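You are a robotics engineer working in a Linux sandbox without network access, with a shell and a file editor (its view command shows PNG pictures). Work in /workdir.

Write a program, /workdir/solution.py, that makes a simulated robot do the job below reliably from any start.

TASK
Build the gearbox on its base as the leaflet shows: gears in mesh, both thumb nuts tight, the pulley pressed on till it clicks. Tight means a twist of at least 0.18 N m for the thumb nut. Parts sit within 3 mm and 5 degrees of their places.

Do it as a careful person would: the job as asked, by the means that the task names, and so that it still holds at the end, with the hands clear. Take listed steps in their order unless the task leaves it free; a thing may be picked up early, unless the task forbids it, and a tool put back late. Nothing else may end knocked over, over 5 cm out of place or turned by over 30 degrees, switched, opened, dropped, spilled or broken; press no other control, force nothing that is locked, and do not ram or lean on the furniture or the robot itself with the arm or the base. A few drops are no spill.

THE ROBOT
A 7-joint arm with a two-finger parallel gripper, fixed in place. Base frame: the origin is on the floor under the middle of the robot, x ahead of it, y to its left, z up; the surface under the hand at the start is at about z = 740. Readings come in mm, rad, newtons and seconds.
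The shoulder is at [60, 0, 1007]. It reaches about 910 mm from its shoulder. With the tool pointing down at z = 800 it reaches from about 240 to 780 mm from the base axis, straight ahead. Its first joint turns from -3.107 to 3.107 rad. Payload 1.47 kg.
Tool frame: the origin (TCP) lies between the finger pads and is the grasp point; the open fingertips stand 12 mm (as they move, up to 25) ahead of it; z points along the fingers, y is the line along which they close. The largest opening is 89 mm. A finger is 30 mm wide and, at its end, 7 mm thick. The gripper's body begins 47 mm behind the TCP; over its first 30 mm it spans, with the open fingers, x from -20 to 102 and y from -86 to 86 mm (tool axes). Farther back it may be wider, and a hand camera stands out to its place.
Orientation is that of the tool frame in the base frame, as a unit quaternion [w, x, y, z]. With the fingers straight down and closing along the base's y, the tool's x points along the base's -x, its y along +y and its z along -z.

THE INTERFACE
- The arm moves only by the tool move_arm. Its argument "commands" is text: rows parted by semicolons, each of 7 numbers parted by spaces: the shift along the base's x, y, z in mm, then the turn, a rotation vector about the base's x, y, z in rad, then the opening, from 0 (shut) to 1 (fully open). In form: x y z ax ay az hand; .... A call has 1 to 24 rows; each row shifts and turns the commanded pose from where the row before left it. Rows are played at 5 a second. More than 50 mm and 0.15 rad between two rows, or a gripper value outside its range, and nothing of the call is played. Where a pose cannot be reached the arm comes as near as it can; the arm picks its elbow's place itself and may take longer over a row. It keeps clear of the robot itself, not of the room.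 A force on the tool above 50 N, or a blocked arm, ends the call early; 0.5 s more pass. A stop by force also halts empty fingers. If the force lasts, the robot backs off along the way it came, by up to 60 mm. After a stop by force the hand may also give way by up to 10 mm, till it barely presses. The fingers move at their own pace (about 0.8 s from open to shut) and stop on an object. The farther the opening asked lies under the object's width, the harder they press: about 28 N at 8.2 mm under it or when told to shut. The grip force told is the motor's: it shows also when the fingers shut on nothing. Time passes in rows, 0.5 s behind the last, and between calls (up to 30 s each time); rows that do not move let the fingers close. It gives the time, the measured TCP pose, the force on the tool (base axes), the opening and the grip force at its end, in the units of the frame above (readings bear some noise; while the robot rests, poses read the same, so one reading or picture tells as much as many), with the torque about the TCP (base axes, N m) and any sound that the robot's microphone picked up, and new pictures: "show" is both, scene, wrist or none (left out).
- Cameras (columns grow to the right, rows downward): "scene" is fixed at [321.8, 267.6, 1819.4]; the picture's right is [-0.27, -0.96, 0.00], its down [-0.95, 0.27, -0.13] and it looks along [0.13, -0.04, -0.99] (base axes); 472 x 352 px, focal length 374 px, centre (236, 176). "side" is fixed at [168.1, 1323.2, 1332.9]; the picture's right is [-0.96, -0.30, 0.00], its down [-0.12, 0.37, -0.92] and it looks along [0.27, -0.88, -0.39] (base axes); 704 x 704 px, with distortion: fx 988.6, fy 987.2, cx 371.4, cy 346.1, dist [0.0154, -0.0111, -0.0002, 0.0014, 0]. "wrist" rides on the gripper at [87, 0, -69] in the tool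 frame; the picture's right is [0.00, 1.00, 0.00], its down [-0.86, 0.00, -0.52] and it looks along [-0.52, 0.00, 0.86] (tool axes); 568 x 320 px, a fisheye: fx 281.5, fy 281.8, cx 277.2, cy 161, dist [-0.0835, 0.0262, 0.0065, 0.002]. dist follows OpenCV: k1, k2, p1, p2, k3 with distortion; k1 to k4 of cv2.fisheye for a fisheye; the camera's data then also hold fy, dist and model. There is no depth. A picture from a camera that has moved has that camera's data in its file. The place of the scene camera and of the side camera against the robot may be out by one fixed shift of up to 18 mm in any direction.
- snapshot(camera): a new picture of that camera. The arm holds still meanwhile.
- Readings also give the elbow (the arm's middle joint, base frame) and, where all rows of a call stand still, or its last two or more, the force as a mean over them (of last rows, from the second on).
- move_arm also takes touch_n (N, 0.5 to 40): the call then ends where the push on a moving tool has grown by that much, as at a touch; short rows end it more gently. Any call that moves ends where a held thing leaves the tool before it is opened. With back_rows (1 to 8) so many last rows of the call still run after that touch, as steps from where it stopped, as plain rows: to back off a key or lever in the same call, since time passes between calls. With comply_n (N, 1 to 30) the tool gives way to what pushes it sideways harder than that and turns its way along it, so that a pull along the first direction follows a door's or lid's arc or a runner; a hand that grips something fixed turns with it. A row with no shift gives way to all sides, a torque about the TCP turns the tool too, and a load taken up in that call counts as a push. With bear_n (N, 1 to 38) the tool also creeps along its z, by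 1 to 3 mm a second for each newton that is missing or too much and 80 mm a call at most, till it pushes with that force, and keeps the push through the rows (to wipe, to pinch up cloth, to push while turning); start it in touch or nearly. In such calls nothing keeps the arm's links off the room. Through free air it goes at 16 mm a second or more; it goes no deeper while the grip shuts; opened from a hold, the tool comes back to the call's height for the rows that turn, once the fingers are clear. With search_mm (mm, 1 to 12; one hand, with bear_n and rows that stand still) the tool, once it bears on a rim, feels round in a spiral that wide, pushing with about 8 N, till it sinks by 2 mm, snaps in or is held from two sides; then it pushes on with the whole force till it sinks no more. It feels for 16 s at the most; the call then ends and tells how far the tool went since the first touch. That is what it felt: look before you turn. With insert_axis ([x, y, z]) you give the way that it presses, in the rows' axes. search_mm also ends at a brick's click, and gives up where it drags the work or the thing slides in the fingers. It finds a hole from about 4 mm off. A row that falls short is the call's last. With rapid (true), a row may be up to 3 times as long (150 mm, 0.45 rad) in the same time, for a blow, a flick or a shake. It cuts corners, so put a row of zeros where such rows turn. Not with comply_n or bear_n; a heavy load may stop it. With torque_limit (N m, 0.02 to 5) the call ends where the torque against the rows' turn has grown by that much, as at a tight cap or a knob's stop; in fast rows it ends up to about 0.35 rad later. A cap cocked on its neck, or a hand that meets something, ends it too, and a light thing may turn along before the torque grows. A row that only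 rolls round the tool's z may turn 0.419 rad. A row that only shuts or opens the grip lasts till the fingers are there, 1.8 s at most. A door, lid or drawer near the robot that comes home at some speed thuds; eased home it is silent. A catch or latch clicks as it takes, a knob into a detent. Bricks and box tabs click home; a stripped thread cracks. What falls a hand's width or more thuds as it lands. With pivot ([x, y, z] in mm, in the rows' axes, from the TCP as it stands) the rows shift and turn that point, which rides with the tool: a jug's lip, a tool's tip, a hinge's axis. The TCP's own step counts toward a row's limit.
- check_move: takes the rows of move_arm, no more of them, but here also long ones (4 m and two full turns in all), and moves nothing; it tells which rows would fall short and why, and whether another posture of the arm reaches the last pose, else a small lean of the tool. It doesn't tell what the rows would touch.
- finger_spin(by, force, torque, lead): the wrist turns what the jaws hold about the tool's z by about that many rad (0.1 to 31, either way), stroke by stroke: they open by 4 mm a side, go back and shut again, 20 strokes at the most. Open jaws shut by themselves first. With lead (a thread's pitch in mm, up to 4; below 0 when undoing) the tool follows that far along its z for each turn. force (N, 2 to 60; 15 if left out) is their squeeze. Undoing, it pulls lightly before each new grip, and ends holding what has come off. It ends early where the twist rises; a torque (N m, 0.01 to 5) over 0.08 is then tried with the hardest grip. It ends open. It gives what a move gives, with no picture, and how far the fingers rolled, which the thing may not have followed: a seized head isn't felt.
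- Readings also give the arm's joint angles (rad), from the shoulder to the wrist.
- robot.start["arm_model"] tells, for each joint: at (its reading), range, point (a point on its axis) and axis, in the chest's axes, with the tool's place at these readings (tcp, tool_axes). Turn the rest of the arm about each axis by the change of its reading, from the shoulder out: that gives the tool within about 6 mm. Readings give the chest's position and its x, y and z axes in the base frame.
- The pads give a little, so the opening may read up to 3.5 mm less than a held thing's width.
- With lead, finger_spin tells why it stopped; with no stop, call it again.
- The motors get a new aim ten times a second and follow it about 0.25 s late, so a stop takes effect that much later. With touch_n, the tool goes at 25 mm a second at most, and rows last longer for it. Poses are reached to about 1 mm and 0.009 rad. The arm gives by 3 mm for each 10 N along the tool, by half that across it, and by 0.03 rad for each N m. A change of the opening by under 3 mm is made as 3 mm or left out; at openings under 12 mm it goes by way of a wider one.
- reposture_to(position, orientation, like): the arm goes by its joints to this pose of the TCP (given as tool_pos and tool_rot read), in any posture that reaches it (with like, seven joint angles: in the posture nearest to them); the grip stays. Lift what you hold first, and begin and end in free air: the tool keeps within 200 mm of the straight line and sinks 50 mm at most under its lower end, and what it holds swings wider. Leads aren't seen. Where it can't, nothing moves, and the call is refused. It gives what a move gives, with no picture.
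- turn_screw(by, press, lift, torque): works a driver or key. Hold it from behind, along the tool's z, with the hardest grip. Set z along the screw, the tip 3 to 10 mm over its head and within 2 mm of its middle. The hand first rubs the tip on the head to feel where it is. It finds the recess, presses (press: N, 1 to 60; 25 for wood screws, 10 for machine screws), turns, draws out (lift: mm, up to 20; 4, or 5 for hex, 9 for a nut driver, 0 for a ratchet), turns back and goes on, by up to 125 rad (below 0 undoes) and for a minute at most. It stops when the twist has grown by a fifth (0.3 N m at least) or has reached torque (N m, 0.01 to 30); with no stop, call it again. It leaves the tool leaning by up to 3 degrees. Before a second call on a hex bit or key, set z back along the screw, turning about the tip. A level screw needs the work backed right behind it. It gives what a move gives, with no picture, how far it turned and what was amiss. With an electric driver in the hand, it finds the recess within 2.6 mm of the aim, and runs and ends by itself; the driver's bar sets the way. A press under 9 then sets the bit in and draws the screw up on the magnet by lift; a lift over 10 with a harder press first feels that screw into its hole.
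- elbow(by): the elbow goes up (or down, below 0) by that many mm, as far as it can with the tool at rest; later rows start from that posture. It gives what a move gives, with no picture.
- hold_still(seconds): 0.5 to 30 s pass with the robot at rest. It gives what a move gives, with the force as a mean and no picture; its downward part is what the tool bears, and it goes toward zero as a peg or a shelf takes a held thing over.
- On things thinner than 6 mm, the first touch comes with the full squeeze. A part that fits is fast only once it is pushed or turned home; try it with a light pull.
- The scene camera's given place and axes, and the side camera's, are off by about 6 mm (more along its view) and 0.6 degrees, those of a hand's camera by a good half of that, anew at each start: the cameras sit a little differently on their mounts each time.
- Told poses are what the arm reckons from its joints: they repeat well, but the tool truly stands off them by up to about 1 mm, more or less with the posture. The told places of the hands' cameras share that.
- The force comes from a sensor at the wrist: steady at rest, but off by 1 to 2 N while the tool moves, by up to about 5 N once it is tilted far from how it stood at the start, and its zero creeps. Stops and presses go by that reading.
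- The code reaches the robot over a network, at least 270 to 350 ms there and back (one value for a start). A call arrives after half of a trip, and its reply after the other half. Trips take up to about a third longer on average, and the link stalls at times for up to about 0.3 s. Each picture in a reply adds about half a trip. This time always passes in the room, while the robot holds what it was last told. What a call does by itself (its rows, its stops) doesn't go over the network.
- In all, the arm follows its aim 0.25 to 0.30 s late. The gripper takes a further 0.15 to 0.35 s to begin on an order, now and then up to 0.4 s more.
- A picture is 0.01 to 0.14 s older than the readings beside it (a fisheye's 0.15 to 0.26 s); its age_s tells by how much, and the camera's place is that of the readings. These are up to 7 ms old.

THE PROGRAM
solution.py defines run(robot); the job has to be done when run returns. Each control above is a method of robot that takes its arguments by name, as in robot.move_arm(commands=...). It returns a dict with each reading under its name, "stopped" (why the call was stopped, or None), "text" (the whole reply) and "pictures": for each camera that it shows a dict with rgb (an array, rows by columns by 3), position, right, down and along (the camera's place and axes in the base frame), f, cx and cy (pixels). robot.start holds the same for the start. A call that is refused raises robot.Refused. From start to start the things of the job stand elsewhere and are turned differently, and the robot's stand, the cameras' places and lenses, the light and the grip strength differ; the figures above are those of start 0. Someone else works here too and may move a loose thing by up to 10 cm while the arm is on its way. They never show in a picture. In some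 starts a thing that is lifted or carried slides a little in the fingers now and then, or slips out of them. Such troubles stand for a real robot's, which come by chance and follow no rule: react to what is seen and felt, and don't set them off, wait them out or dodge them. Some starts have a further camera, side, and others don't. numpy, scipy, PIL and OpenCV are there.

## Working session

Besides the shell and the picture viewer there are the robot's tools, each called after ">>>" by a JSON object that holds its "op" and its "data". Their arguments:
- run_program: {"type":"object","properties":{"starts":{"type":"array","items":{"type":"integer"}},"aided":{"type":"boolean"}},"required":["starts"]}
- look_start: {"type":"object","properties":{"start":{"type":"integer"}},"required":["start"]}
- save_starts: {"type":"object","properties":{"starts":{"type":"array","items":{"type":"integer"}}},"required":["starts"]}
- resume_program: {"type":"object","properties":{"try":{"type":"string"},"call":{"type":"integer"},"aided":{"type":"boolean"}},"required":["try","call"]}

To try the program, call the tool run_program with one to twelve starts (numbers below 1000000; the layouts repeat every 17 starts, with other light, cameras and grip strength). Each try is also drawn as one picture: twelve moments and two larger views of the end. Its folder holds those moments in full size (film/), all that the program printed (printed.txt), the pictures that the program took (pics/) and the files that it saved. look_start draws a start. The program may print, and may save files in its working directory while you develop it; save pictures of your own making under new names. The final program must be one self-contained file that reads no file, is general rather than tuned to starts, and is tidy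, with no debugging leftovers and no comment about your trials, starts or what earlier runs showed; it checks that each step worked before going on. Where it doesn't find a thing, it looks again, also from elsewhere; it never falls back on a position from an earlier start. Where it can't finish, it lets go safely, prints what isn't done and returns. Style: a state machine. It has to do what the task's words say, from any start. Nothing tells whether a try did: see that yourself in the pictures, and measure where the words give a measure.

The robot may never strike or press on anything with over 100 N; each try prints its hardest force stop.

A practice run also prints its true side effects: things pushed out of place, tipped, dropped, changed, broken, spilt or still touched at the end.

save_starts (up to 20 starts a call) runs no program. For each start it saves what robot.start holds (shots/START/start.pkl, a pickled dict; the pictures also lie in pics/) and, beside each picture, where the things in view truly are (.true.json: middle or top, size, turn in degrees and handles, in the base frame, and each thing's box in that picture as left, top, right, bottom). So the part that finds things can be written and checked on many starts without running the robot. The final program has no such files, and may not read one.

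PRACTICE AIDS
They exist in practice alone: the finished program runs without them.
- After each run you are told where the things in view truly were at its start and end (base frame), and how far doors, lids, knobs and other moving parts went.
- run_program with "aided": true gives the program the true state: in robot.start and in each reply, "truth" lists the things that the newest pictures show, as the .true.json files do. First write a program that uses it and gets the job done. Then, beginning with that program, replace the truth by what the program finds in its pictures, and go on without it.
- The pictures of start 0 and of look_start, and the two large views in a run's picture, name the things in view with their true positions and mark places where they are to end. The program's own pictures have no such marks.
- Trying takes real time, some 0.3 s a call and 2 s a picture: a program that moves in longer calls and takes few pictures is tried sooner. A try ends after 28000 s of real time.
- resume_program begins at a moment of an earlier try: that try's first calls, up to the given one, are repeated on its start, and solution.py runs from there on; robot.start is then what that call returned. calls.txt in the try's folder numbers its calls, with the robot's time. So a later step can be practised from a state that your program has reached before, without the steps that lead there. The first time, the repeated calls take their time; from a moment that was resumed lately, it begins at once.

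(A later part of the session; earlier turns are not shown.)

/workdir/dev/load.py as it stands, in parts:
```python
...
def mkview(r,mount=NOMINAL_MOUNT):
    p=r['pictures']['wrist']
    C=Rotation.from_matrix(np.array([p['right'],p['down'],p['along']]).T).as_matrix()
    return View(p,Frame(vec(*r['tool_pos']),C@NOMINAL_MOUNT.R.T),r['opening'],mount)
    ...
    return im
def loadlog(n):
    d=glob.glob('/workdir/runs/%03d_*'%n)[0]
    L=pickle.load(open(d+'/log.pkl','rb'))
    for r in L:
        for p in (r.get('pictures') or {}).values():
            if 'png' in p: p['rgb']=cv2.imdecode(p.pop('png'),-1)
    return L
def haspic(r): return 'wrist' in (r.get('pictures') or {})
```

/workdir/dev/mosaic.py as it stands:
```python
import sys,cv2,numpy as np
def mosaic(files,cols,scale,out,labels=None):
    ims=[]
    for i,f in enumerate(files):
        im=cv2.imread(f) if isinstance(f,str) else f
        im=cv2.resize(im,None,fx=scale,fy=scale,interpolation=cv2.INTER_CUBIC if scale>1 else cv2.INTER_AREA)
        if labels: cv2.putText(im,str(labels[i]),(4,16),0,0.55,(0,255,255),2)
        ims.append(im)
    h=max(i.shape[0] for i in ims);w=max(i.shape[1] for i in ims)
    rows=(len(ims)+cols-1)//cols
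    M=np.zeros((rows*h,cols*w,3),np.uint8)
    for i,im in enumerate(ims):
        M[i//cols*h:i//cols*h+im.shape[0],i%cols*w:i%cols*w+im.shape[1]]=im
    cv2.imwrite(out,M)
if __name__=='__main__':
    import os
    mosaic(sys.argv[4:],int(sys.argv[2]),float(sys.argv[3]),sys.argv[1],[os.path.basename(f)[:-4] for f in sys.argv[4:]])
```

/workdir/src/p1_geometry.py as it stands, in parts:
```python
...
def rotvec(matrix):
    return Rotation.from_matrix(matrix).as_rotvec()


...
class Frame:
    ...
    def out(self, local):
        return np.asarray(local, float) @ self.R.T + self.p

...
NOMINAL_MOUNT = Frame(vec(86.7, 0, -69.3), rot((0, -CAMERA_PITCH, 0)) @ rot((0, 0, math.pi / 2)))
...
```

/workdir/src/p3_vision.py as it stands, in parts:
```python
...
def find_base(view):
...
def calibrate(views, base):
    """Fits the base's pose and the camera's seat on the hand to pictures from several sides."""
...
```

>>> {"op": "run_program", "data": {"starts": [3,4,5,7,8,9,10,11,12,33], "aided": true}}

```text
start 3: the program ran to its end; ended at 60 s after 21 calls; force stops 0; side effects: none; picture: runs/005_start3/film.png
truly, at the start (base frame, mm): flange bearing middle [509.0, 469.0, 757.0], turned -67.0 degrees; flange bearing middle [530.0, 355.0, 757.0], turned -139.0 degrees; flange bearing middle [506.0, 419.0, 757.0], turned 10.0 degrees; flange bearing middle [589.0, 352.0, 757.0], turned 2.0 degrees; flange bearing middle [615.0, 278.0, 757.0], turned -59.0 degrees; flange bearing middle [562.0, 481.0, 751.0], turned 83.0 degrees; pinion shaft middle [563.0, 294.0, 790.0], turned -177.0 degrees; plain shaft middle [692.0, 370.0, 787.0], turned -90.0 degrees; hex shaft middle [692.0, 310.0, 794.0], turned -90.0 degrees; double gear middle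 [533.0, -43.0, 763.0], turned -50.0 degrees; wide spacer middle [603.0, -256.0, 746.0], turned -31.0 degrees; output gear middle [523.0, -208.0, 763.0], turned 85.0 degrees; narrow spacer middle [563.0, -115.0, 757.0], turned 110.0 degrees; long standoff middle [673.0, -31.0, 775.0], turned -58.0 degrees; long standoff middle [692.0, -106.0, 775.0], turned -90.0 degrees; bearing plate middle [620.0, -130.0, 764.0], turned -90.0 degrees
truly, at the end (base frame, mm): flange bearing middle [509.0, 469.0, 757.0], turned -67.0 degrees; flange bearing middle [530.0, 355.0, 757.0], turned -139.0 degrees; flange bearing middle [506.0, 419.0, 757.0], turned 10.0 degrees; flange bearing middle [589.0, 352.0, 757.0], turned 2.0 degrees; flange bearing middle [615.0, 278.0, 757.0], turned -59.0 degrees; flange bearing middle [562.0, 481.0, 751.0], turned 83.0 degrees; pinion shaft middle [563.0, 294.0, 790.0], turned -177.0 degrees; plain shaft middle [692.0, 370.0, 787.0], turned -90.0 degrees; hex shaft middle [692.0, 310.0, 794.0], turned -90.0 degrees; double gear middle [533.0, -43.0, 763.0], turned -50.0 degrees; wide spacer middle [603.0, -256.0, 746.0], turned -31.0 degrees; output gear middle [523.0, -208.0, 763.0], turned 85.0 degrees; narrow spacer middle [563.0, -115.0, 757.0], turned 110.0 degrees; long standoff middle [673.0, -31.0, 775.0], turned -58.0 degrees; long standoff middle [692.0, -106.0, 775.0], turned -90.0 degrees; bearing plate middle [620.0, -130.0, 764.0], turned -90.0 degrees
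[635.  120.6 761.4] [ 1.2 -3.2 -0.2] [-4.7  0.6  1.7] 0.8

start 4: the program crashed; ended at 56 s after 20 calls; force stops 0; side effects: none; picture: runs/005_start4/film.png
truly, at the start (base frame, mm): flange bearing middle [482.0, 550.0, 746.0], turned 29.0 degrees; flange bearing middle [539.0, 537.0, 746.0], turned -43.0 degrees; flange bearing middle [652.0, 550.0, 746.0], turned -106.0 degrees; flange bearing middle [518.0, 420.0, 757.0], turned -90.0 degrees; flange bearing middle [456.0, 434.0, 757.0], turned -33.0 degrees; flange bearing middle [581.0, 354.0, 757.0], turned -134.0 degrees; pinion shaft middle [642.0, 480.0, 791.0], turned -90.0 degrees; plain shaft middle [642.0, 420.0, 787.0], turned -90.0 degrees; hex shaft middle [642.0, 360.0, 794.0], turned -90.0 degrees; double gear middle [480.0, -32.0, 763.0], turned -90.0 degrees; wide spacer middle [629.0, -204.0, 746.0], turned -40.0 degrees; output gear middle [466.0, -210.0, 752.0], turned 26.0 degrees; narrow spacer middle [642.0, -104.0, 757.0], turned -90.0 degrees; long standoff middle [642.0, -8.0, 775.0], turned -90.0 degrees; long standoff middle [456.0, 51.0, 747.0], turned 1.0 degrees; bearing plate middle [570.0, -80.0, 764.0], turned -90.0 degrees
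truly, at the end (base frame, mm): flange bearing middle [482.0, 550.0, 746.0], turned 29.0 degrees; flange bearing middle [539.0, 537.0, 746.0], turned -43.0 degrees; flange bearing middle [652.0, 550.0, 746.0], turned -106.0 degrees; flange bearing middle [518.0, 420.0, 757.0], turned -90.0 degrees; flange bearing middle [456.0, 434.0, 757.0], turned -33.0 degrees; flange bearing middle [581.0, 354.0, 757.0], turned -134.0 degrees; pinion shaft middle [642.0, 480.0, 791.0], turned -90.0 degrees; plain shaft middle [642.0, 420.0, 787.0], turned -90.0 degrees; hex shaft middle [642.0, 360.0, 794.0], turned -90.0 degrees; double gear middle [480.0, -32.0, 763.0], turned -90.0 degrees; wide spacer middle [629.0, -204.0, 746.0], turned -40.0 degrees; output gear middle [466.0, -210.0, 752.0], turned 26.0 degrees; narrow spacer middle [642.0, -104.0, 757.0], turned -90.0 degrees; long standoff middle [642.0, -8.0, 775.0], turned -90.0 degrees; long standoff middle [456.0, 51.0, 747.0], turned 1.0 degrees; bearing plate middle [570.0, -80.0, 764.0], turned -90.0 degrees
[585.2 169.7 761.2] [ 2.2 -3.6 -4.3] [ 3.5  0.9 -7.3] 0.74
Traceback (most recent call last):
  File "solution.py", line 468, in run
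    _run(Spy(robot))
    ~~~~^^^^^^^^^^^^
  File "solution.py", line 443, in main
    a.move(goal, look=True)
    ~~~~~~^^^^^^^^^^^^^^^^^
  File "solution.py", line 412, in move
    self.note(self.robot.move_arm(commands=self.rows(leg), **options))
              ~~~~~~~~~~~~~~~~~~~^^^^^^^^^^^^^^^^^^^^^^^^^^^^^^^^^^^^
  File "solution.py", line 456, in call
    r = getattr(self._r, name)(**kw)
Refused: row 1 steps farther than a row can; nothing moved

start 5: the program ran to its end; ended at 60 s after 21 calls; force stops 0; side effects: none; picture: runs/005_start5/film.png
truly, at the start (base frame, mm): flange bearing middle [599.0, 399.0, 757.0], turned -15.0 degrees; flange bearing middle [534.0, 415.0, 757.0], turned -79.0 degrees; flange bearing middle [465.0, 351.0, 757.0], turned -85.0 degrees; flange bearing middle [523.0, 356.0, 757.0], turned -85.0 degrees; flange bearing middle [470.0, 291.0, 757.0], turned -85.0 degrees; flange bearing middle [528.0, 296.0, 757.0], turned -85.0 degrees; pinion shaft middle [482.0, 403.0, 790.0], turned 130.0 degrees; plain shaft middle [647.0, 366.0, 787.0], turned -85.0 degrees; hex shaft middle [652.0, 306.0, 794.0], turned -85.0 degrees; double gear middle [471.0, -31.0, 763.0], turned 61.0 degrees; wide spacer middle [569.0, -284.0, 746.0], turned -61.0 degrees; output gear middle [490.0, -226.0, 763.0], turned -141.0 degrees; narrow spacer middle [619.0, -148.0, 757.0], turned 169.0 degrees; long standoff middle [504.0, -147.0, 775.0], turned 25.0 degrees; long standoff middle [639.0, -5.0, 747.0], turned -6.0 degrees; bearing plate middle [570.0, -130.0, 764.0], turned -90.0 degrees
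truly, at the end (base frame, mm): flange bearing middle [599.0, 399.0, 757.0], turned -15.0 degrees; flange bearing middle [534.0, 415.0, 757.0], turned -79.0 degrees; flange bearing middle [465.0, 351.0, 757.0], turned -85.0 degrees; flange bearing middle [523.0, 356.0, 757.0], turned -85.0 degrees; flange bearing middle [470.0, 291.0, 757.0], turned -85.0 degrees; flange bearing middle [528.0, 296.0, 757.0], turned -85.0 degrees; pinion shaft middle [482.0, 403.0, 790.0], turned 130.0 degrees; plain shaft middle [647.0, 366.0, 787.0], turned -85.0 degrees; hex shaft middle [652.0, 306.0, 794.0], turned -85.0 degrees; double gear middle [471.0, -31.0, 763.0], turned 61.0 degrees; wide spacer middle [569.0, -284.0, 746.0], turned -61.0 degrees; output gear middle [490.0, -226.0, 763.0], turned -141.0 degrees; narrow spacer middle [619.0, -148.0, 757.0], turned 169.0 degrees; long standoff middle [504.0, -147.0, 775.0], turned 25.0 degrees; long standoff middle [639.0, -5.0, 747.0], turned -6.0 degrees; bearing plate middle [570.0, -130.0, 764.0], turned -90.0 degrees
[584.7 119.8 762.5] [ 1.  -3.  -1.3] [ 3.1 -5.3 -4.6] 0.84

start 7: the program ran to its end; ended at 58 s after 21 calls; force stops 0; side effects: none; picture: runs/005_start7/film.png
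truly, at the start (base frame, mm): flange bearing middle [518.0, 348.0, 746.0], turned -72.0 degrees; flange bearing middle [586.0, 346.0, 746.0], turned -94.0 degrees; flange bearing middle [546.0, 227.0, 757.0], turned -116.0 degrees; flange bearing middle [634.0, 344.0, 746.0], turned 59.0 degrees; flange bearing middle [602.0, 225.0, 757.0], turned -19.0 degrees; flange bearing middle [515.0, 292.0, 757.0], turned -126.0 degrees; pinion shaft middle [701.0, 121.0, 790.0], turned 75.0 degrees; plain shaft middle [692.0, 220.0, 787.0], turned -90.0 degrees; hex shaft middle [692.0, 160.0, 794.0], turned -90.0 degrees; double gear middle [506.0, -226.0, 763.0], turned -68.0 degrees; wide spacer middle [587.0, -417.0, 746.0], turned -157.0 degrees; output gear middle [704.0, -416.0, 752.0], turned -65.0 degrees; narrow spacer middle [671.0, -309.0, 757.0], turned 20.0 degrees; long standoff middle [703.0, -215.0, 775.0], turned -173.0 degrees; long standoff middle [692.0, -256.0, 775.0], turned -90.0 degrees; bearing plate middle [620.0, -280.0, 764.0], turned -90.0 degrees
truly, at the end (base frame, mm): flange bearing middle [518.0, 348.0, 746.0], turned -72.0 degrees; flange bearing middle [586.0, 346.0, 746.0], turned -94.0 degrees; flange bearing middle [546.0, 227.0, 757.0], turned -116.0 degrees; flange bearing middle [634.0, 344.0, 746.0], turned 59.0 degrees; flange bearing middle [602.0, 225.0, 757.0], turned -19.0 degrees; flange bearing middle [515.0, 292.0, 757.0], turned -126.0 degrees; pinion shaft middle [701.0, 121.0, 790.0], turned 75.0 degrees; plain shaft middle [692.0, 220.0, 787.0], turned -90.0 degrees; hex shaft middle [692.0, 160.0, 794.0], turned -90.0 degrees; double gear middle [506.0, -226.0, 763.0], turned -68.0 degrees; wide spacer middle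 [587.0, -417.0, 746.0], turned -157.0 degrees; output gear middle [704.0, -416.0, 752.0], turned -65.0 degrees; narrow spacer middle [671.0, -309.0, 757.0], turned 20.0 degrees; long standoff middle [703.0, -215.0, 775.0], turned -173.0 degrees; long standoff middle [692.0, -256.0, 775.0], turned -90.0 degrees; bearing plate middle [620.0, -280.0, 764.0], turned -90.0 degrees
[634.7 -29.9 761.2] [-0.6  0.6 -9.1] [-2.2 -0.6  5.5] 0.79

start 8: the program ran to its end; ended at 58 s after 21 calls; force stops 0; side effects: none; picture: runs/005_start8/film.png
truly, at the start (base frame, mm): flange bearing middle [638.0, 238.0, 757.0], turned -137.0 degrees; flange bearing middle [588.0, 257.0, 757.0], turned -176.0 degrees; flange bearing middle [642.0, 329.0, 757.0], turned -94.0 degrees; flange bearing middle [576.0, 163.0, 752.0], turned 47.0 degrees; flange bearing middle [526.0, 247.0, 757.0], turned -96.0 degrees; flange bearing middle [518.0, 295.0, 757.0], turned 164.0 degrees; pinion shaft middle [692.0, 330.0, 791.0], turned -90.0 degrees; plain shaft middle [692.0, 270.0, 787.0], turned -90.0 degrees; hex shaft middle [692.0, 210.0, 794.0], turned -90.0 degrees; double gear middle [520.0, -137.0, 763.0], turned -127.0 degrees; wide spacer middle [714.0, -355.0, 746.0], turned -6.0 degrees; output gear middle [597.0, -383.0, 752.0], turned 44.0 degrees; narrow spacer middle [672.0, -141.0, 757.0], turned -104.0 degrees; long standoff middle [514.0, -236.0, 775.0], turned -175.0 degrees; long standoff middle [680.0, -195.0, 775.0], turned -93.0 degrees; bearing plate middle [607.0, -216.0, 764.0], turned -93.0 degrees
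truly, at the end (base frame, mm): flange bearing middle [638.0, 238.0, 757.0], turned -137.0 degrees; flange bearing middle [588.0, 257.0, 757.0], turned -176.0 degrees; flange bearing middle [642.0, 329.0, 757.0], turned -94.0 degrees; flange bearing middle [576.0, 163.0, 752.0], turned 47.0 degrees; flange bearing middle [526.0, 247.0, 757.0], turned -96.0 degrees; flange bearing middle [518.0, 295.0, 757.0], turned 164.0 degrees; pinion shaft middle [692.0, 330.0, 791.0], turned -90.0 degrees; plain shaft middle [692.0, 270.0, 787.0], turned -90.0 degrees; hex shaft middle [692.0, 210.0, 794.0], turned -90.0 degrees; double gear middle [520.0, -137.0, 763.0], turned -127.0 degrees; wide spacer middle [714.0, -355.0, 746.0], turned -6.0 degrees; output gear middle [597.0, -383.0, 752.0], turned 44.0 degrees; narrow spacer middle [672.0, -141.0, 757.0], turned -104.0 degrees; long standoff middle [514.0, -236.0, 775.0], turned -175.0 degrees; long standoff middle [680.0, -195.0, 775.0], turned -93.0 degrees; bearing plate middle [607.0, -216.0, 764.0], turned -93.0 degrees
[635.5  20.8 761.7] [ 1.9 -1.3  7.1] [ 1.9  1.6 -2.3] 0.78

start 9: the program ran to its end; ended at 58 s after 21 calls; force stops 0; side effects: none; picture: runs/005_start9/film.png
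truly, at the start (base frame, mm): flange bearing middle [473.0, 397.0, 746.0], turned -160.0 degrees; flange bearing middle [413.0, 251.0, 757.0], turned 152.0 degrees; flange bearing middle [407.0, 352.0, 757.0], turned 94.0 degrees; flange bearing middle [470.0, 266.0, 757.0], turned -89.0 degrees; flange bearing middle [596.0, 380.0, 749.0], turned -89.0 degrees; flange bearing middle [475.0, 171.0, 757.0], turned 165.0 degrees; pinion shaft middle [530.0, 374.0, 779.0], turned 97.0 degrees; plain shaft middle [594.0, 268.0, 787.0], turned -89.0 degrees; hex shaft middle [595.0, 208.0, 794.0], turned -89.0 degrees; double gear middle [430.0, -182.0, 763.0], turned -90.0 degrees; wide spacer middle [438.0, -328.0, 757.0], turned -86.0 degrees; output gear middle [576.0, -371.0, 752.0], turned -175.0 degrees; narrow spacer middle [592.0, -272.0, 757.0], turned -21.0 degrees; long standoff middle [578.0, -135.0, 775.0], turned 160.0 degrees; long standoff middle [592.0, -206.0, 775.0], turned -90.0 degrees; bearing plate middle [520.0, -230.0, 764.0], turned -90.0 degrees
truly, at the end (base frame, mm): flange bearing middle [473.0, 397.0, 746.0], turned -160.0 degrees; flange bearing middle [413.0, 251.0, 757.0], turned 152.0 degrees; flange bearing middle [407.0, 352.0, 757.0], turned 94.0 degrees; flange bearing middle [470.0, 266.0, 757.0], turned -89.0 degrees; flange bearing middle [596.0, 380.0, 749.0], turned -89.0 degrees; flange bearing middle [475.0, 171.0, 757.0], turned 165.0 degrees; pinion shaft middle [530.0, 374.0, 779.0], turned 97.0 degrees; plain shaft middle [594.0, 268.0, 787.0], turned -89.0 degrees; hex shaft middle [595.0, 208.0, 794.0], turned -89.0 degrees; double gear middle [430.0, -182.0, 763.0], turned -90.0 degrees; wide spacer middle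 [438.0, -328.0, 757.0], turned -86.0 degrees; output gear middle [576.0, -371.0, 752.0], turned -175.0 degrees; narrow spacer middle [592.0, -272.0, 757.0], turned -21.0 degrees; long standoff middle [578.0, -135.0, 775.0], turned 160.0 degrees; long standoff middle [592.0, -206.0, 775.0], turned -90.0 degrees; bearing plate middle [520.0, -230.0, 764.0], turned -90.0 degrees
[534.8  19.9 761.9] [-1.1 -1.   3.5] [-3.6  1.9 -2.5] 0.82

start 10: the program ran to its end; ended at 58 s after 21 calls; force stops 0; side effects: none; picture: runs/005_start10/film.png
truly, at the start (base frame, mm): flange bearing middle [460.0, 330.0, 757.0], turned -90.0 degrees; flange bearing middle [597.0, 380.0, 751.0], turned -135.0 degrees; flange bearing middle [460.0, 270.0, 757.0], turned -90.0 degrees; flange bearing middle [586.0, 222.0, 757.0], turned -179.0 degrees; flange bearing middle [456.0, 164.0, 753.0], turned 70.0 degrees; flange bearing middle [518.0, 210.0, 757.0], turned -90.0 degrees; pinion shaft middle [470.0, 378.0, 779.0], turned -98.0 degrees; plain shaft middle [642.0, 270.0, 787.0], turned -90.0 degrees; hex shaft middle [642.0, 210.0, 794.0], turned -90.0 degrees; double gear middle [468.0, -147.0, 763.0], turned -110.0 degrees; wide spacer middle [459.0, -348.0, 749.0], turned 179.0 degrees; output gear middle [388.0, -302.0, 752.0], turned 177.0 degrees; narrow spacer middle [642.0, -254.0, 757.0], turned -90.0 degrees; long standoff middle [469.0, -251.0, 775.0], turned 168.0 degrees; long standoff middle [642.0, -206.0, 775.0], turned -90.0 degrees; bearing plate middle [570.0, -230.0, 764.0], turned -90.0 degrees
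truly, at the end (base frame, mm): flange bearing middle [460.0, 330.0, 757.0], turned -90.0 degrees; flange bearing middle [597.0, 380.0, 751.0], turned -135.0 degrees; flange bearing middle [460.0, 270.0, 757.0], turned -90.0 degrees; flange bearing middle [586.0, 222.0, 757.0], turned -179.0 degrees; flange bearing middle [456.0, 164.0, 753.0], turned 70.0 degrees; flange bearing middle [518.0, 210.0, 757.0], turned -90.0 degrees; pinion shaft middle [470.0, 378.0, 779.0], turned -98.0 degrees; plain shaft middle [642.0, 270.0, 787.0], turned -90.0 degrees; hex shaft middle [642.0, 210.0, 794.0], turned -90.0 degrees; double gear middle [468.0, -147.0, 763.0], turned -110.0 degrees; wide spacer middle [459.0, -348.0, 749.0], turned 179.0 degrees; output gear middle [388.0, -302.0, 752.0], turned 177.0 degrees; narrow spacer middle [642.0, -254.0, 757.0], turned -90.0 degrees; long standoff middle [469.0, -251.0, 775.0], turned 168.0 degrees; long standoff middle [642.0, -206.0, 775.0], turned -90.0 degrees; bearing plate middle [570.0, -230.0, 764.0], turned -90.0 degrees
[585.2  20.5 761.5] [ 0.2 -3.7  0.6] [-5.9  0.9  2.3] 0.8

start 11: the program ran to its end; ended at 58 s after 21 calls; force stops 0; side effects: none; picture: runs/005_start11/film.png
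truly, at the start (base frame, mm): flange bearing middle [564.0, 402.0, 746.0], turned 171.0 degrees; flange bearing middle [470.0, 196.0, 757.0], turned 117.0 degrees; flange bearing middle [552.0, 330.0, 757.0], turned 47.0 degrees; flange bearing middle [632.0, 400.0, 746.0], turned 78.0 degrees; flange bearing middle [560.0, 279.0, 757.0], turned 3.0 degrees; flange bearing middle [509.0, 259.0, 757.0], turned -91.0 degrees; pinion shaft middle [576.0, 322.0, 767.0], turned -69.0 degrees; plain shaft middle [642.0, 270.0, 787.0], turned -90.0 degrees; hex shaft middle [642.0, 210.0, 794.0], turned -90.0 degrees; double gear middle [434.0, -251.0, 763.0], turned -30.0 degrees; wide spacer middle [674.0, -334.0, 746.0], turned 51.0 degrees; output gear middle [444.0, -347.0, 758.0], turned 98.0 degrees; narrow spacer middle [621.0, -252.0, 757.0], turned -91.0 degrees; long standoff middle [623.0, -156.0, 775.0], turned -91.0 degrees; long standoff middle [622.0, -204.0, 775.0], turned -91.0 degrees; bearing plate middle [550.0, -226.0, 764.0], turned -91.0 degrees
truly, at the end (base frame, mm): flange bearing middle [564.0, 402.0, 746.0], turned 171.0 degrees; flange bearing middle [470.0, 196.0, 757.0], turned 117.0 degrees; flange bearing middle [552.0, 330.0, 757.0], turned 47.0 degrees; flange bearing middle [632.0, 400.0, 746.0], turned 78.0 degrees; flange bearing middle [560.0, 279.0, 757.0], turned 3.0 degrees; flange bearing middle [509.0, 259.0, 757.0], turned -91.0 degrees; pinion shaft middle [576.0, 322.0, 767.0], turned -69.0 degrees; plain shaft middle [642.0, 270.0, 787.0], turned -90.0 degrees; hex shaft middle [642.0, 210.0, 794.0], turned -90.0 degrees; double gear middle [434.0, -251.0, 763.0], turned -30.0 degrees; wide spacer middle [674.0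, -334.0, 746.0], turned 51.0 degrees; output gear middle [444.0, -347.0, 758.0], turned 98.0 degrees; narrow spacer middle [621.0, -252.0, 757.0], turned -91.0 degrees; long standoff middle [623.0, -156.0, 775.0], turned -91.0 degrees; long standoff middle [622.0, -204.0, 775.0], turned -91.0 degrees; bearing plate middle [550.0, -226.0, 764.0], turned -91.0 degrees
[584.8  19.6 761.9] [-1.8 -5.   1.1] [-2.8  0.6  2.5] 0.82

start 12: the program ran to its end; ended at 60 s after 21 calls; force stops 0; side effects: none; picture: runs/005_start12/film.png
truly, at the start (base frame, mm): flange bearing middle [657.0, 316.0, 757.0], turned -90.0 degrees; flange bearing middle [514.0, 396.0, 746.0], turned -136.0 degrees; flange bearing middle [516.0, 267.0, 757.0], turned -92.0 degrees; flange bearing middle [591.0, 322.0, 757.0], turned -43.0 degrees; flange bearing middle [539.0, 160.0, 753.0], turned 1.0 degrees; flange bearing middle [573.0, 206.0, 757.0], turned -92.0 degrees; pinion shaft middle [574.0, 371.0, 779.0], turned 93.0 degrees; plain shaft middle [698.0, 262.0, 787.0], turned -92.0 degrees; hex shaft middle [697.0, 202.0, 794.0], turned -92.0 degrees; double gear middle [513.0, -162.0, 763.0], turned 124.0 degrees; wide spacer middle [630.0, -367.0, 746.0], turned 80.0 degrees; output gear middle [489.0, -287.0, 763.0], turned 95.0 degrees; narrow spacer middle [571.0, -239.0, 757.0], turned -85.0 degrees; long standoff middle [692.0, -132.0, 775.0], turned -118.0 degrees; long standoff middle [692.0, -206.0, 775.0], turned -90.0 degrees; bearing plate middle [620.0, -230.0, 764.0], turned -90.0 degrees
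truly, at the end (base frame, mm): flange bearing middle [657.0, 316.0, 757.0], turned -90.0 degrees; flange bearing middle [514.0, 396.0, 746.0], turned -136.0 degrees; flange bearing middle [516.0, 267.0, 757.0], turned -92.0 degrees; flange bearing middle [591.0, 322.0, 757.0], turned -43.0 degrees; flange bearing middle [539.0, 160.0, 753.0], turned 1.0 degrees; flange bearing middle [573.0, 206.0, 757.0], turned -92.0 degrees; pinion shaft middle [574.0, 371.0, 779.0], turned 93.0 degrees; plain shaft middle [698.0, 262.0, 787.0], turned -92.0 degrees; hex shaft middle [697.0, 202.0, 794.0], turned -92.0 degrees; double gear middle [513.0, -162.0, 763.0], turned 124.0 degrees; wide spacer middle [630.0, -367.0, 746.0], turned 80.0 degrees; output gear middle [489.0, -287.0, 763.0], turned 95.0 degrees; narrow spacer middle [571.0, -239.0, 757.0], turned -85.0 degrees; long standoff middle [692.0, -132.0, 775.0], turned -118.0 degrees; long standoff middle [692.0, -206.0, 775.0], turned -90.0 degrees; bearing plate middle [620.0, -230.0, 764.0], turned -90.0 degrees
[635.3  19.2 761. ] [-2.  -3.9  4.7] [0.8 0.3 5.6] 0.78

start 33: the program ran to its end; ended at 59 s after 21 calls; force stops 0; side effects: none; picture: runs/005_start33/film.png
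truly, at the start (base frame, mm): flange bearing middle [500.0, 228.0, 757.0], turned 149.0 degrees; flange bearing middle [418.0, 280.0, 757.0], turned -90.0 degrees; flange bearing middle [366.0, 254.0, 757.0], turned -7.0 degrees; flange bearing middle [414.0, 203.0, 757.0], turned -173.0 degrees; flange bearing middle [360.0, 160.0, 757.0], turned -90.0 degrees; flange bearing middle [460.0, 289.0, 757.0], turned -88.0 degrees; pinion shaft middle [463.0, 331.0, 779.0], turned 1.0 degrees; plain shaft middle [542.0, 220.0, 787.0], turned -90.0 degrees; hex shaft middle [542.0, 160.0, 794.0], turned -90.0 degrees; double gear middle [369.0, -246.0, 763.0], turned -47.0 degrees; wide spacer middle [584.0, -340.0, 749.0], turned -89.0 degrees; output gear middle [466.0, -436.0, 752.0], turned -146.0 degrees; narrow spacer middle [543.0, -224.0, 757.0], turned -39.0 degrees; long standoff middle [524.0, -188.0, 775.0], turned 150.0 degrees; long standoff middle [542.0, -256.0, 775.0], turned -90.0 degrees; bearing plate middle [470.0, -280.0, 764.0], turned -90.0 degrees
truly, at the end (base frame, mm): flange bearing middle [500.0, 228.0, 757.0], turned 149.0 degrees; flange bearing middle [418.0, 280.0, 757.0], turned -90.0 degrees; flange bearing middle [366.0, 254.0, 757.0], turned -7.0 degrees; flange bearing middle [414.0, 203.0, 757.0], turned -173.0 degrees; flange bearing middle [360.0, 160.0, 757.0], turned -90.0 degrees; flange bearing middle [460.0, 289.0, 757.0], turned -88.0 degrees; pinion shaft middle [463.0, 331.0, 779.0], turned 1.0 degrees; plain shaft middle [542.0, 220.0, 787.0], turned -90.0 degrees; hex shaft middle [542.0, 160.0, 794.0], turned -90.0 degrees; double gear middle [369.0, -246.0, 763.0], turned -47.0 degrees; wide spacer middle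 [584.0, -340.0, 749.0], turned -89.0 degrees; output gear middle [466.0, -436.0, 752.0], turned -146.0 degrees; narrow spacer middle [543.0, -224.0, 757.0], turned -39.0 degrees; long standoff middle [524.0, -188.0, 775.0], turned 150.0 degrees; long standoff middle [542.0, -256.0, 775.0], turned -90.0 degrees; bearing plate middle [470.0, -280.0, 764.0], turned -90.0 degrees
[484.9 -29.9 761.8] [-1.  -2.2  1.5] [-0.3  0.3  6.9] 0.83
```

```bash
cd /workdir/dev && python3 - <<'E'
s=open('load.py').read()
s=s.replace("def loadlog(n):\n    d=glob.glob('/workdir/runs/%03d_*'%n)[0]","def loadlog(n,st=None):\n    d=glob.glob('/workdir/runs/%03d_*'%n+('' if st is None else 'start%d'%st))[0]")
s+='''
SURVEYS=[(4,17),(4,18),(4,19)]+[(5,s) for s in (3,4,5,7,8,9,10,11,12,33)]
def truth(st):
    seen={}
    for c in ['scene','wrist','side']:
        for t in json.load(open(f'/workdir/shots/{st%17}/pics/000_{c}.true.json'))['things']: seen[(t['name'],tuple(t['centre']))]=t
    return list(seen.values())
'''
open('load.py','w').write(s)
E
python3 - <<'E'
from load import *
ims=[];out={}
for n,st in SURVEYS:
    L=loadlog(n,st)
    b0=find_base(mkview([r for r in L if r['tag']=='over' and haspic(r)][0]))
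    C=[mkview(r) for r in L if r['tag']=='cal' and haspic(r)];S=[mkview(r) for r in L if r['tag']=='survey' and haspic(r)]
    b,m,s=calibrate(C,b0)
    b2,m2,s2=calibrate(C+S[4:8],b0)
    print(st,b0.p-b.p,b.p,rotvec(b.R)*1e3,'|',b2.p,rotvec(b2.R)*1e3,m2.p-NOMINAL_MOUNT.p,round(s2,2),sum(bool(r['stopped']) for r in L))
    out[st]=(b2.p,b2.R,m2.p,m2.R)
    ims+= [S[2].image[:,60:-60,::-1].astype(np.uint8),S[9].image[:,60:-60,::-1].astype(np.uint8)]
pickle.dump(out,open('cal.pkl','wb'))
mosaic(ims[:24],4,1,'/workdir/view/a.png',[s for n,s in SURVEYS for _ in (0,1)])
E
```

```text
17 [0.36 3.5  0.64] [584.41 169.94 761.36] [ 0.43  0.99 -8.06] | [584.43 169.91 761.39] [ 1.83  1.72 -0.31] [ 1.45  2.33 -7.59] 0.86 0
18 [-2.16 -1.87  0.07] [634.88  70.54 761.93] [ 1.82 -2.76 -1.36] | [634.91  70.5  761.95] [ 2.61 -2.13  0.19] [ 0.7  -2.34  1.47] 0.82 0
19 [-1.45  1.91  1.03] [634.95  70.34 760.97] [ 1.66 -4.08  1.41] | [634.92  70.24 761.08] [ 2.37 -2.64 -1.63] [ 1.71  1.37 -0.35] 0.84 0
3 [6.13 5.98 0.6 ] [634.99 120.56 761.4 ] [ 1.16 -3.18 -0.16] | [634.99 120.47 761.43] [ 2.54 -1.74  2.66] [-4.48  0.73  1.57] 0.82 0
4 [0.26 4.34 0.76] [585.23 169.7  761.24] [ 2.17 -3.65 -4.28] | [585.32 169.65 761.37] [ 2.7  -6.4   0.61] [ 3.22  0.08 -7.39] 0.74 0
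5 [-1.21 -4.06 -0.52] [584.72 119.78 762.52] [ 1.04 -3.03 -1.28] | [584.73 119.77 762.47] [ 1.63 -1.97 -1.24] [ 3.14 -5.31 -4.64] 0.81 0
7 [ 1.23 -7.5   0.75] [634.7  -29.95 761.25] [-0.63  0.61 -9.05] | [634.64 -30.12 761.55] [1.62 4.03 0.38] [-2.16 -0.36  5.22] 0.81 0
8 [-0.69  1.58  0.34] [635.5   20.79 761.66] [ 1.87 -1.26  7.11] | [635.48  20.79 761.69] [ 1.39 -0.81  0.54] [ 1.98  1.52 -2.43] 0.8 0
9 [4.7  3.8  0.09] [534.76  19.94 761.91] [-1.06 -0.98  3.55] | [534.76  19.96 761.92] [-1.17 -0.11 -0.31] [-3.57  1.73 -2.54] 0.83 0
10 [ 3.94 -0.82  0.52] [585.18  20.48 761.48] [ 0.23 -3.66  0.6 ] | [585.19  20.43 761.47] [ 1.09 -2.78  2.38] [-5.77  0.9   2.28] 0.82 0
11 [0.35 1.62 0.11] [584.85  19.63 761.89] [-1.83 -4.95  1.14] | [584.86  19.59 761.89] [-1.15 -3.76 -0.7 ] [-2.62  0.62  2.48] 0.85 0
12 [-0.93 -0.37  1.04] [635.26  19.21 760.96] [-1.96 -3.86  4.67] | [635.32  19.27 760.98] [-2.16 -3.15 -0.08] [ 0.51 -0.3   5.5 ] 0.79 0
33 [-1.56 -4.04  0.17] [484.87 -29.86 761.83] [-0.97 -2.25  1.5 ] | [484.83 -29.93 761.78] [ 0.63 -0.33  0.3 ] [-0.11  1.05  6.9 ] 0.83 0
```

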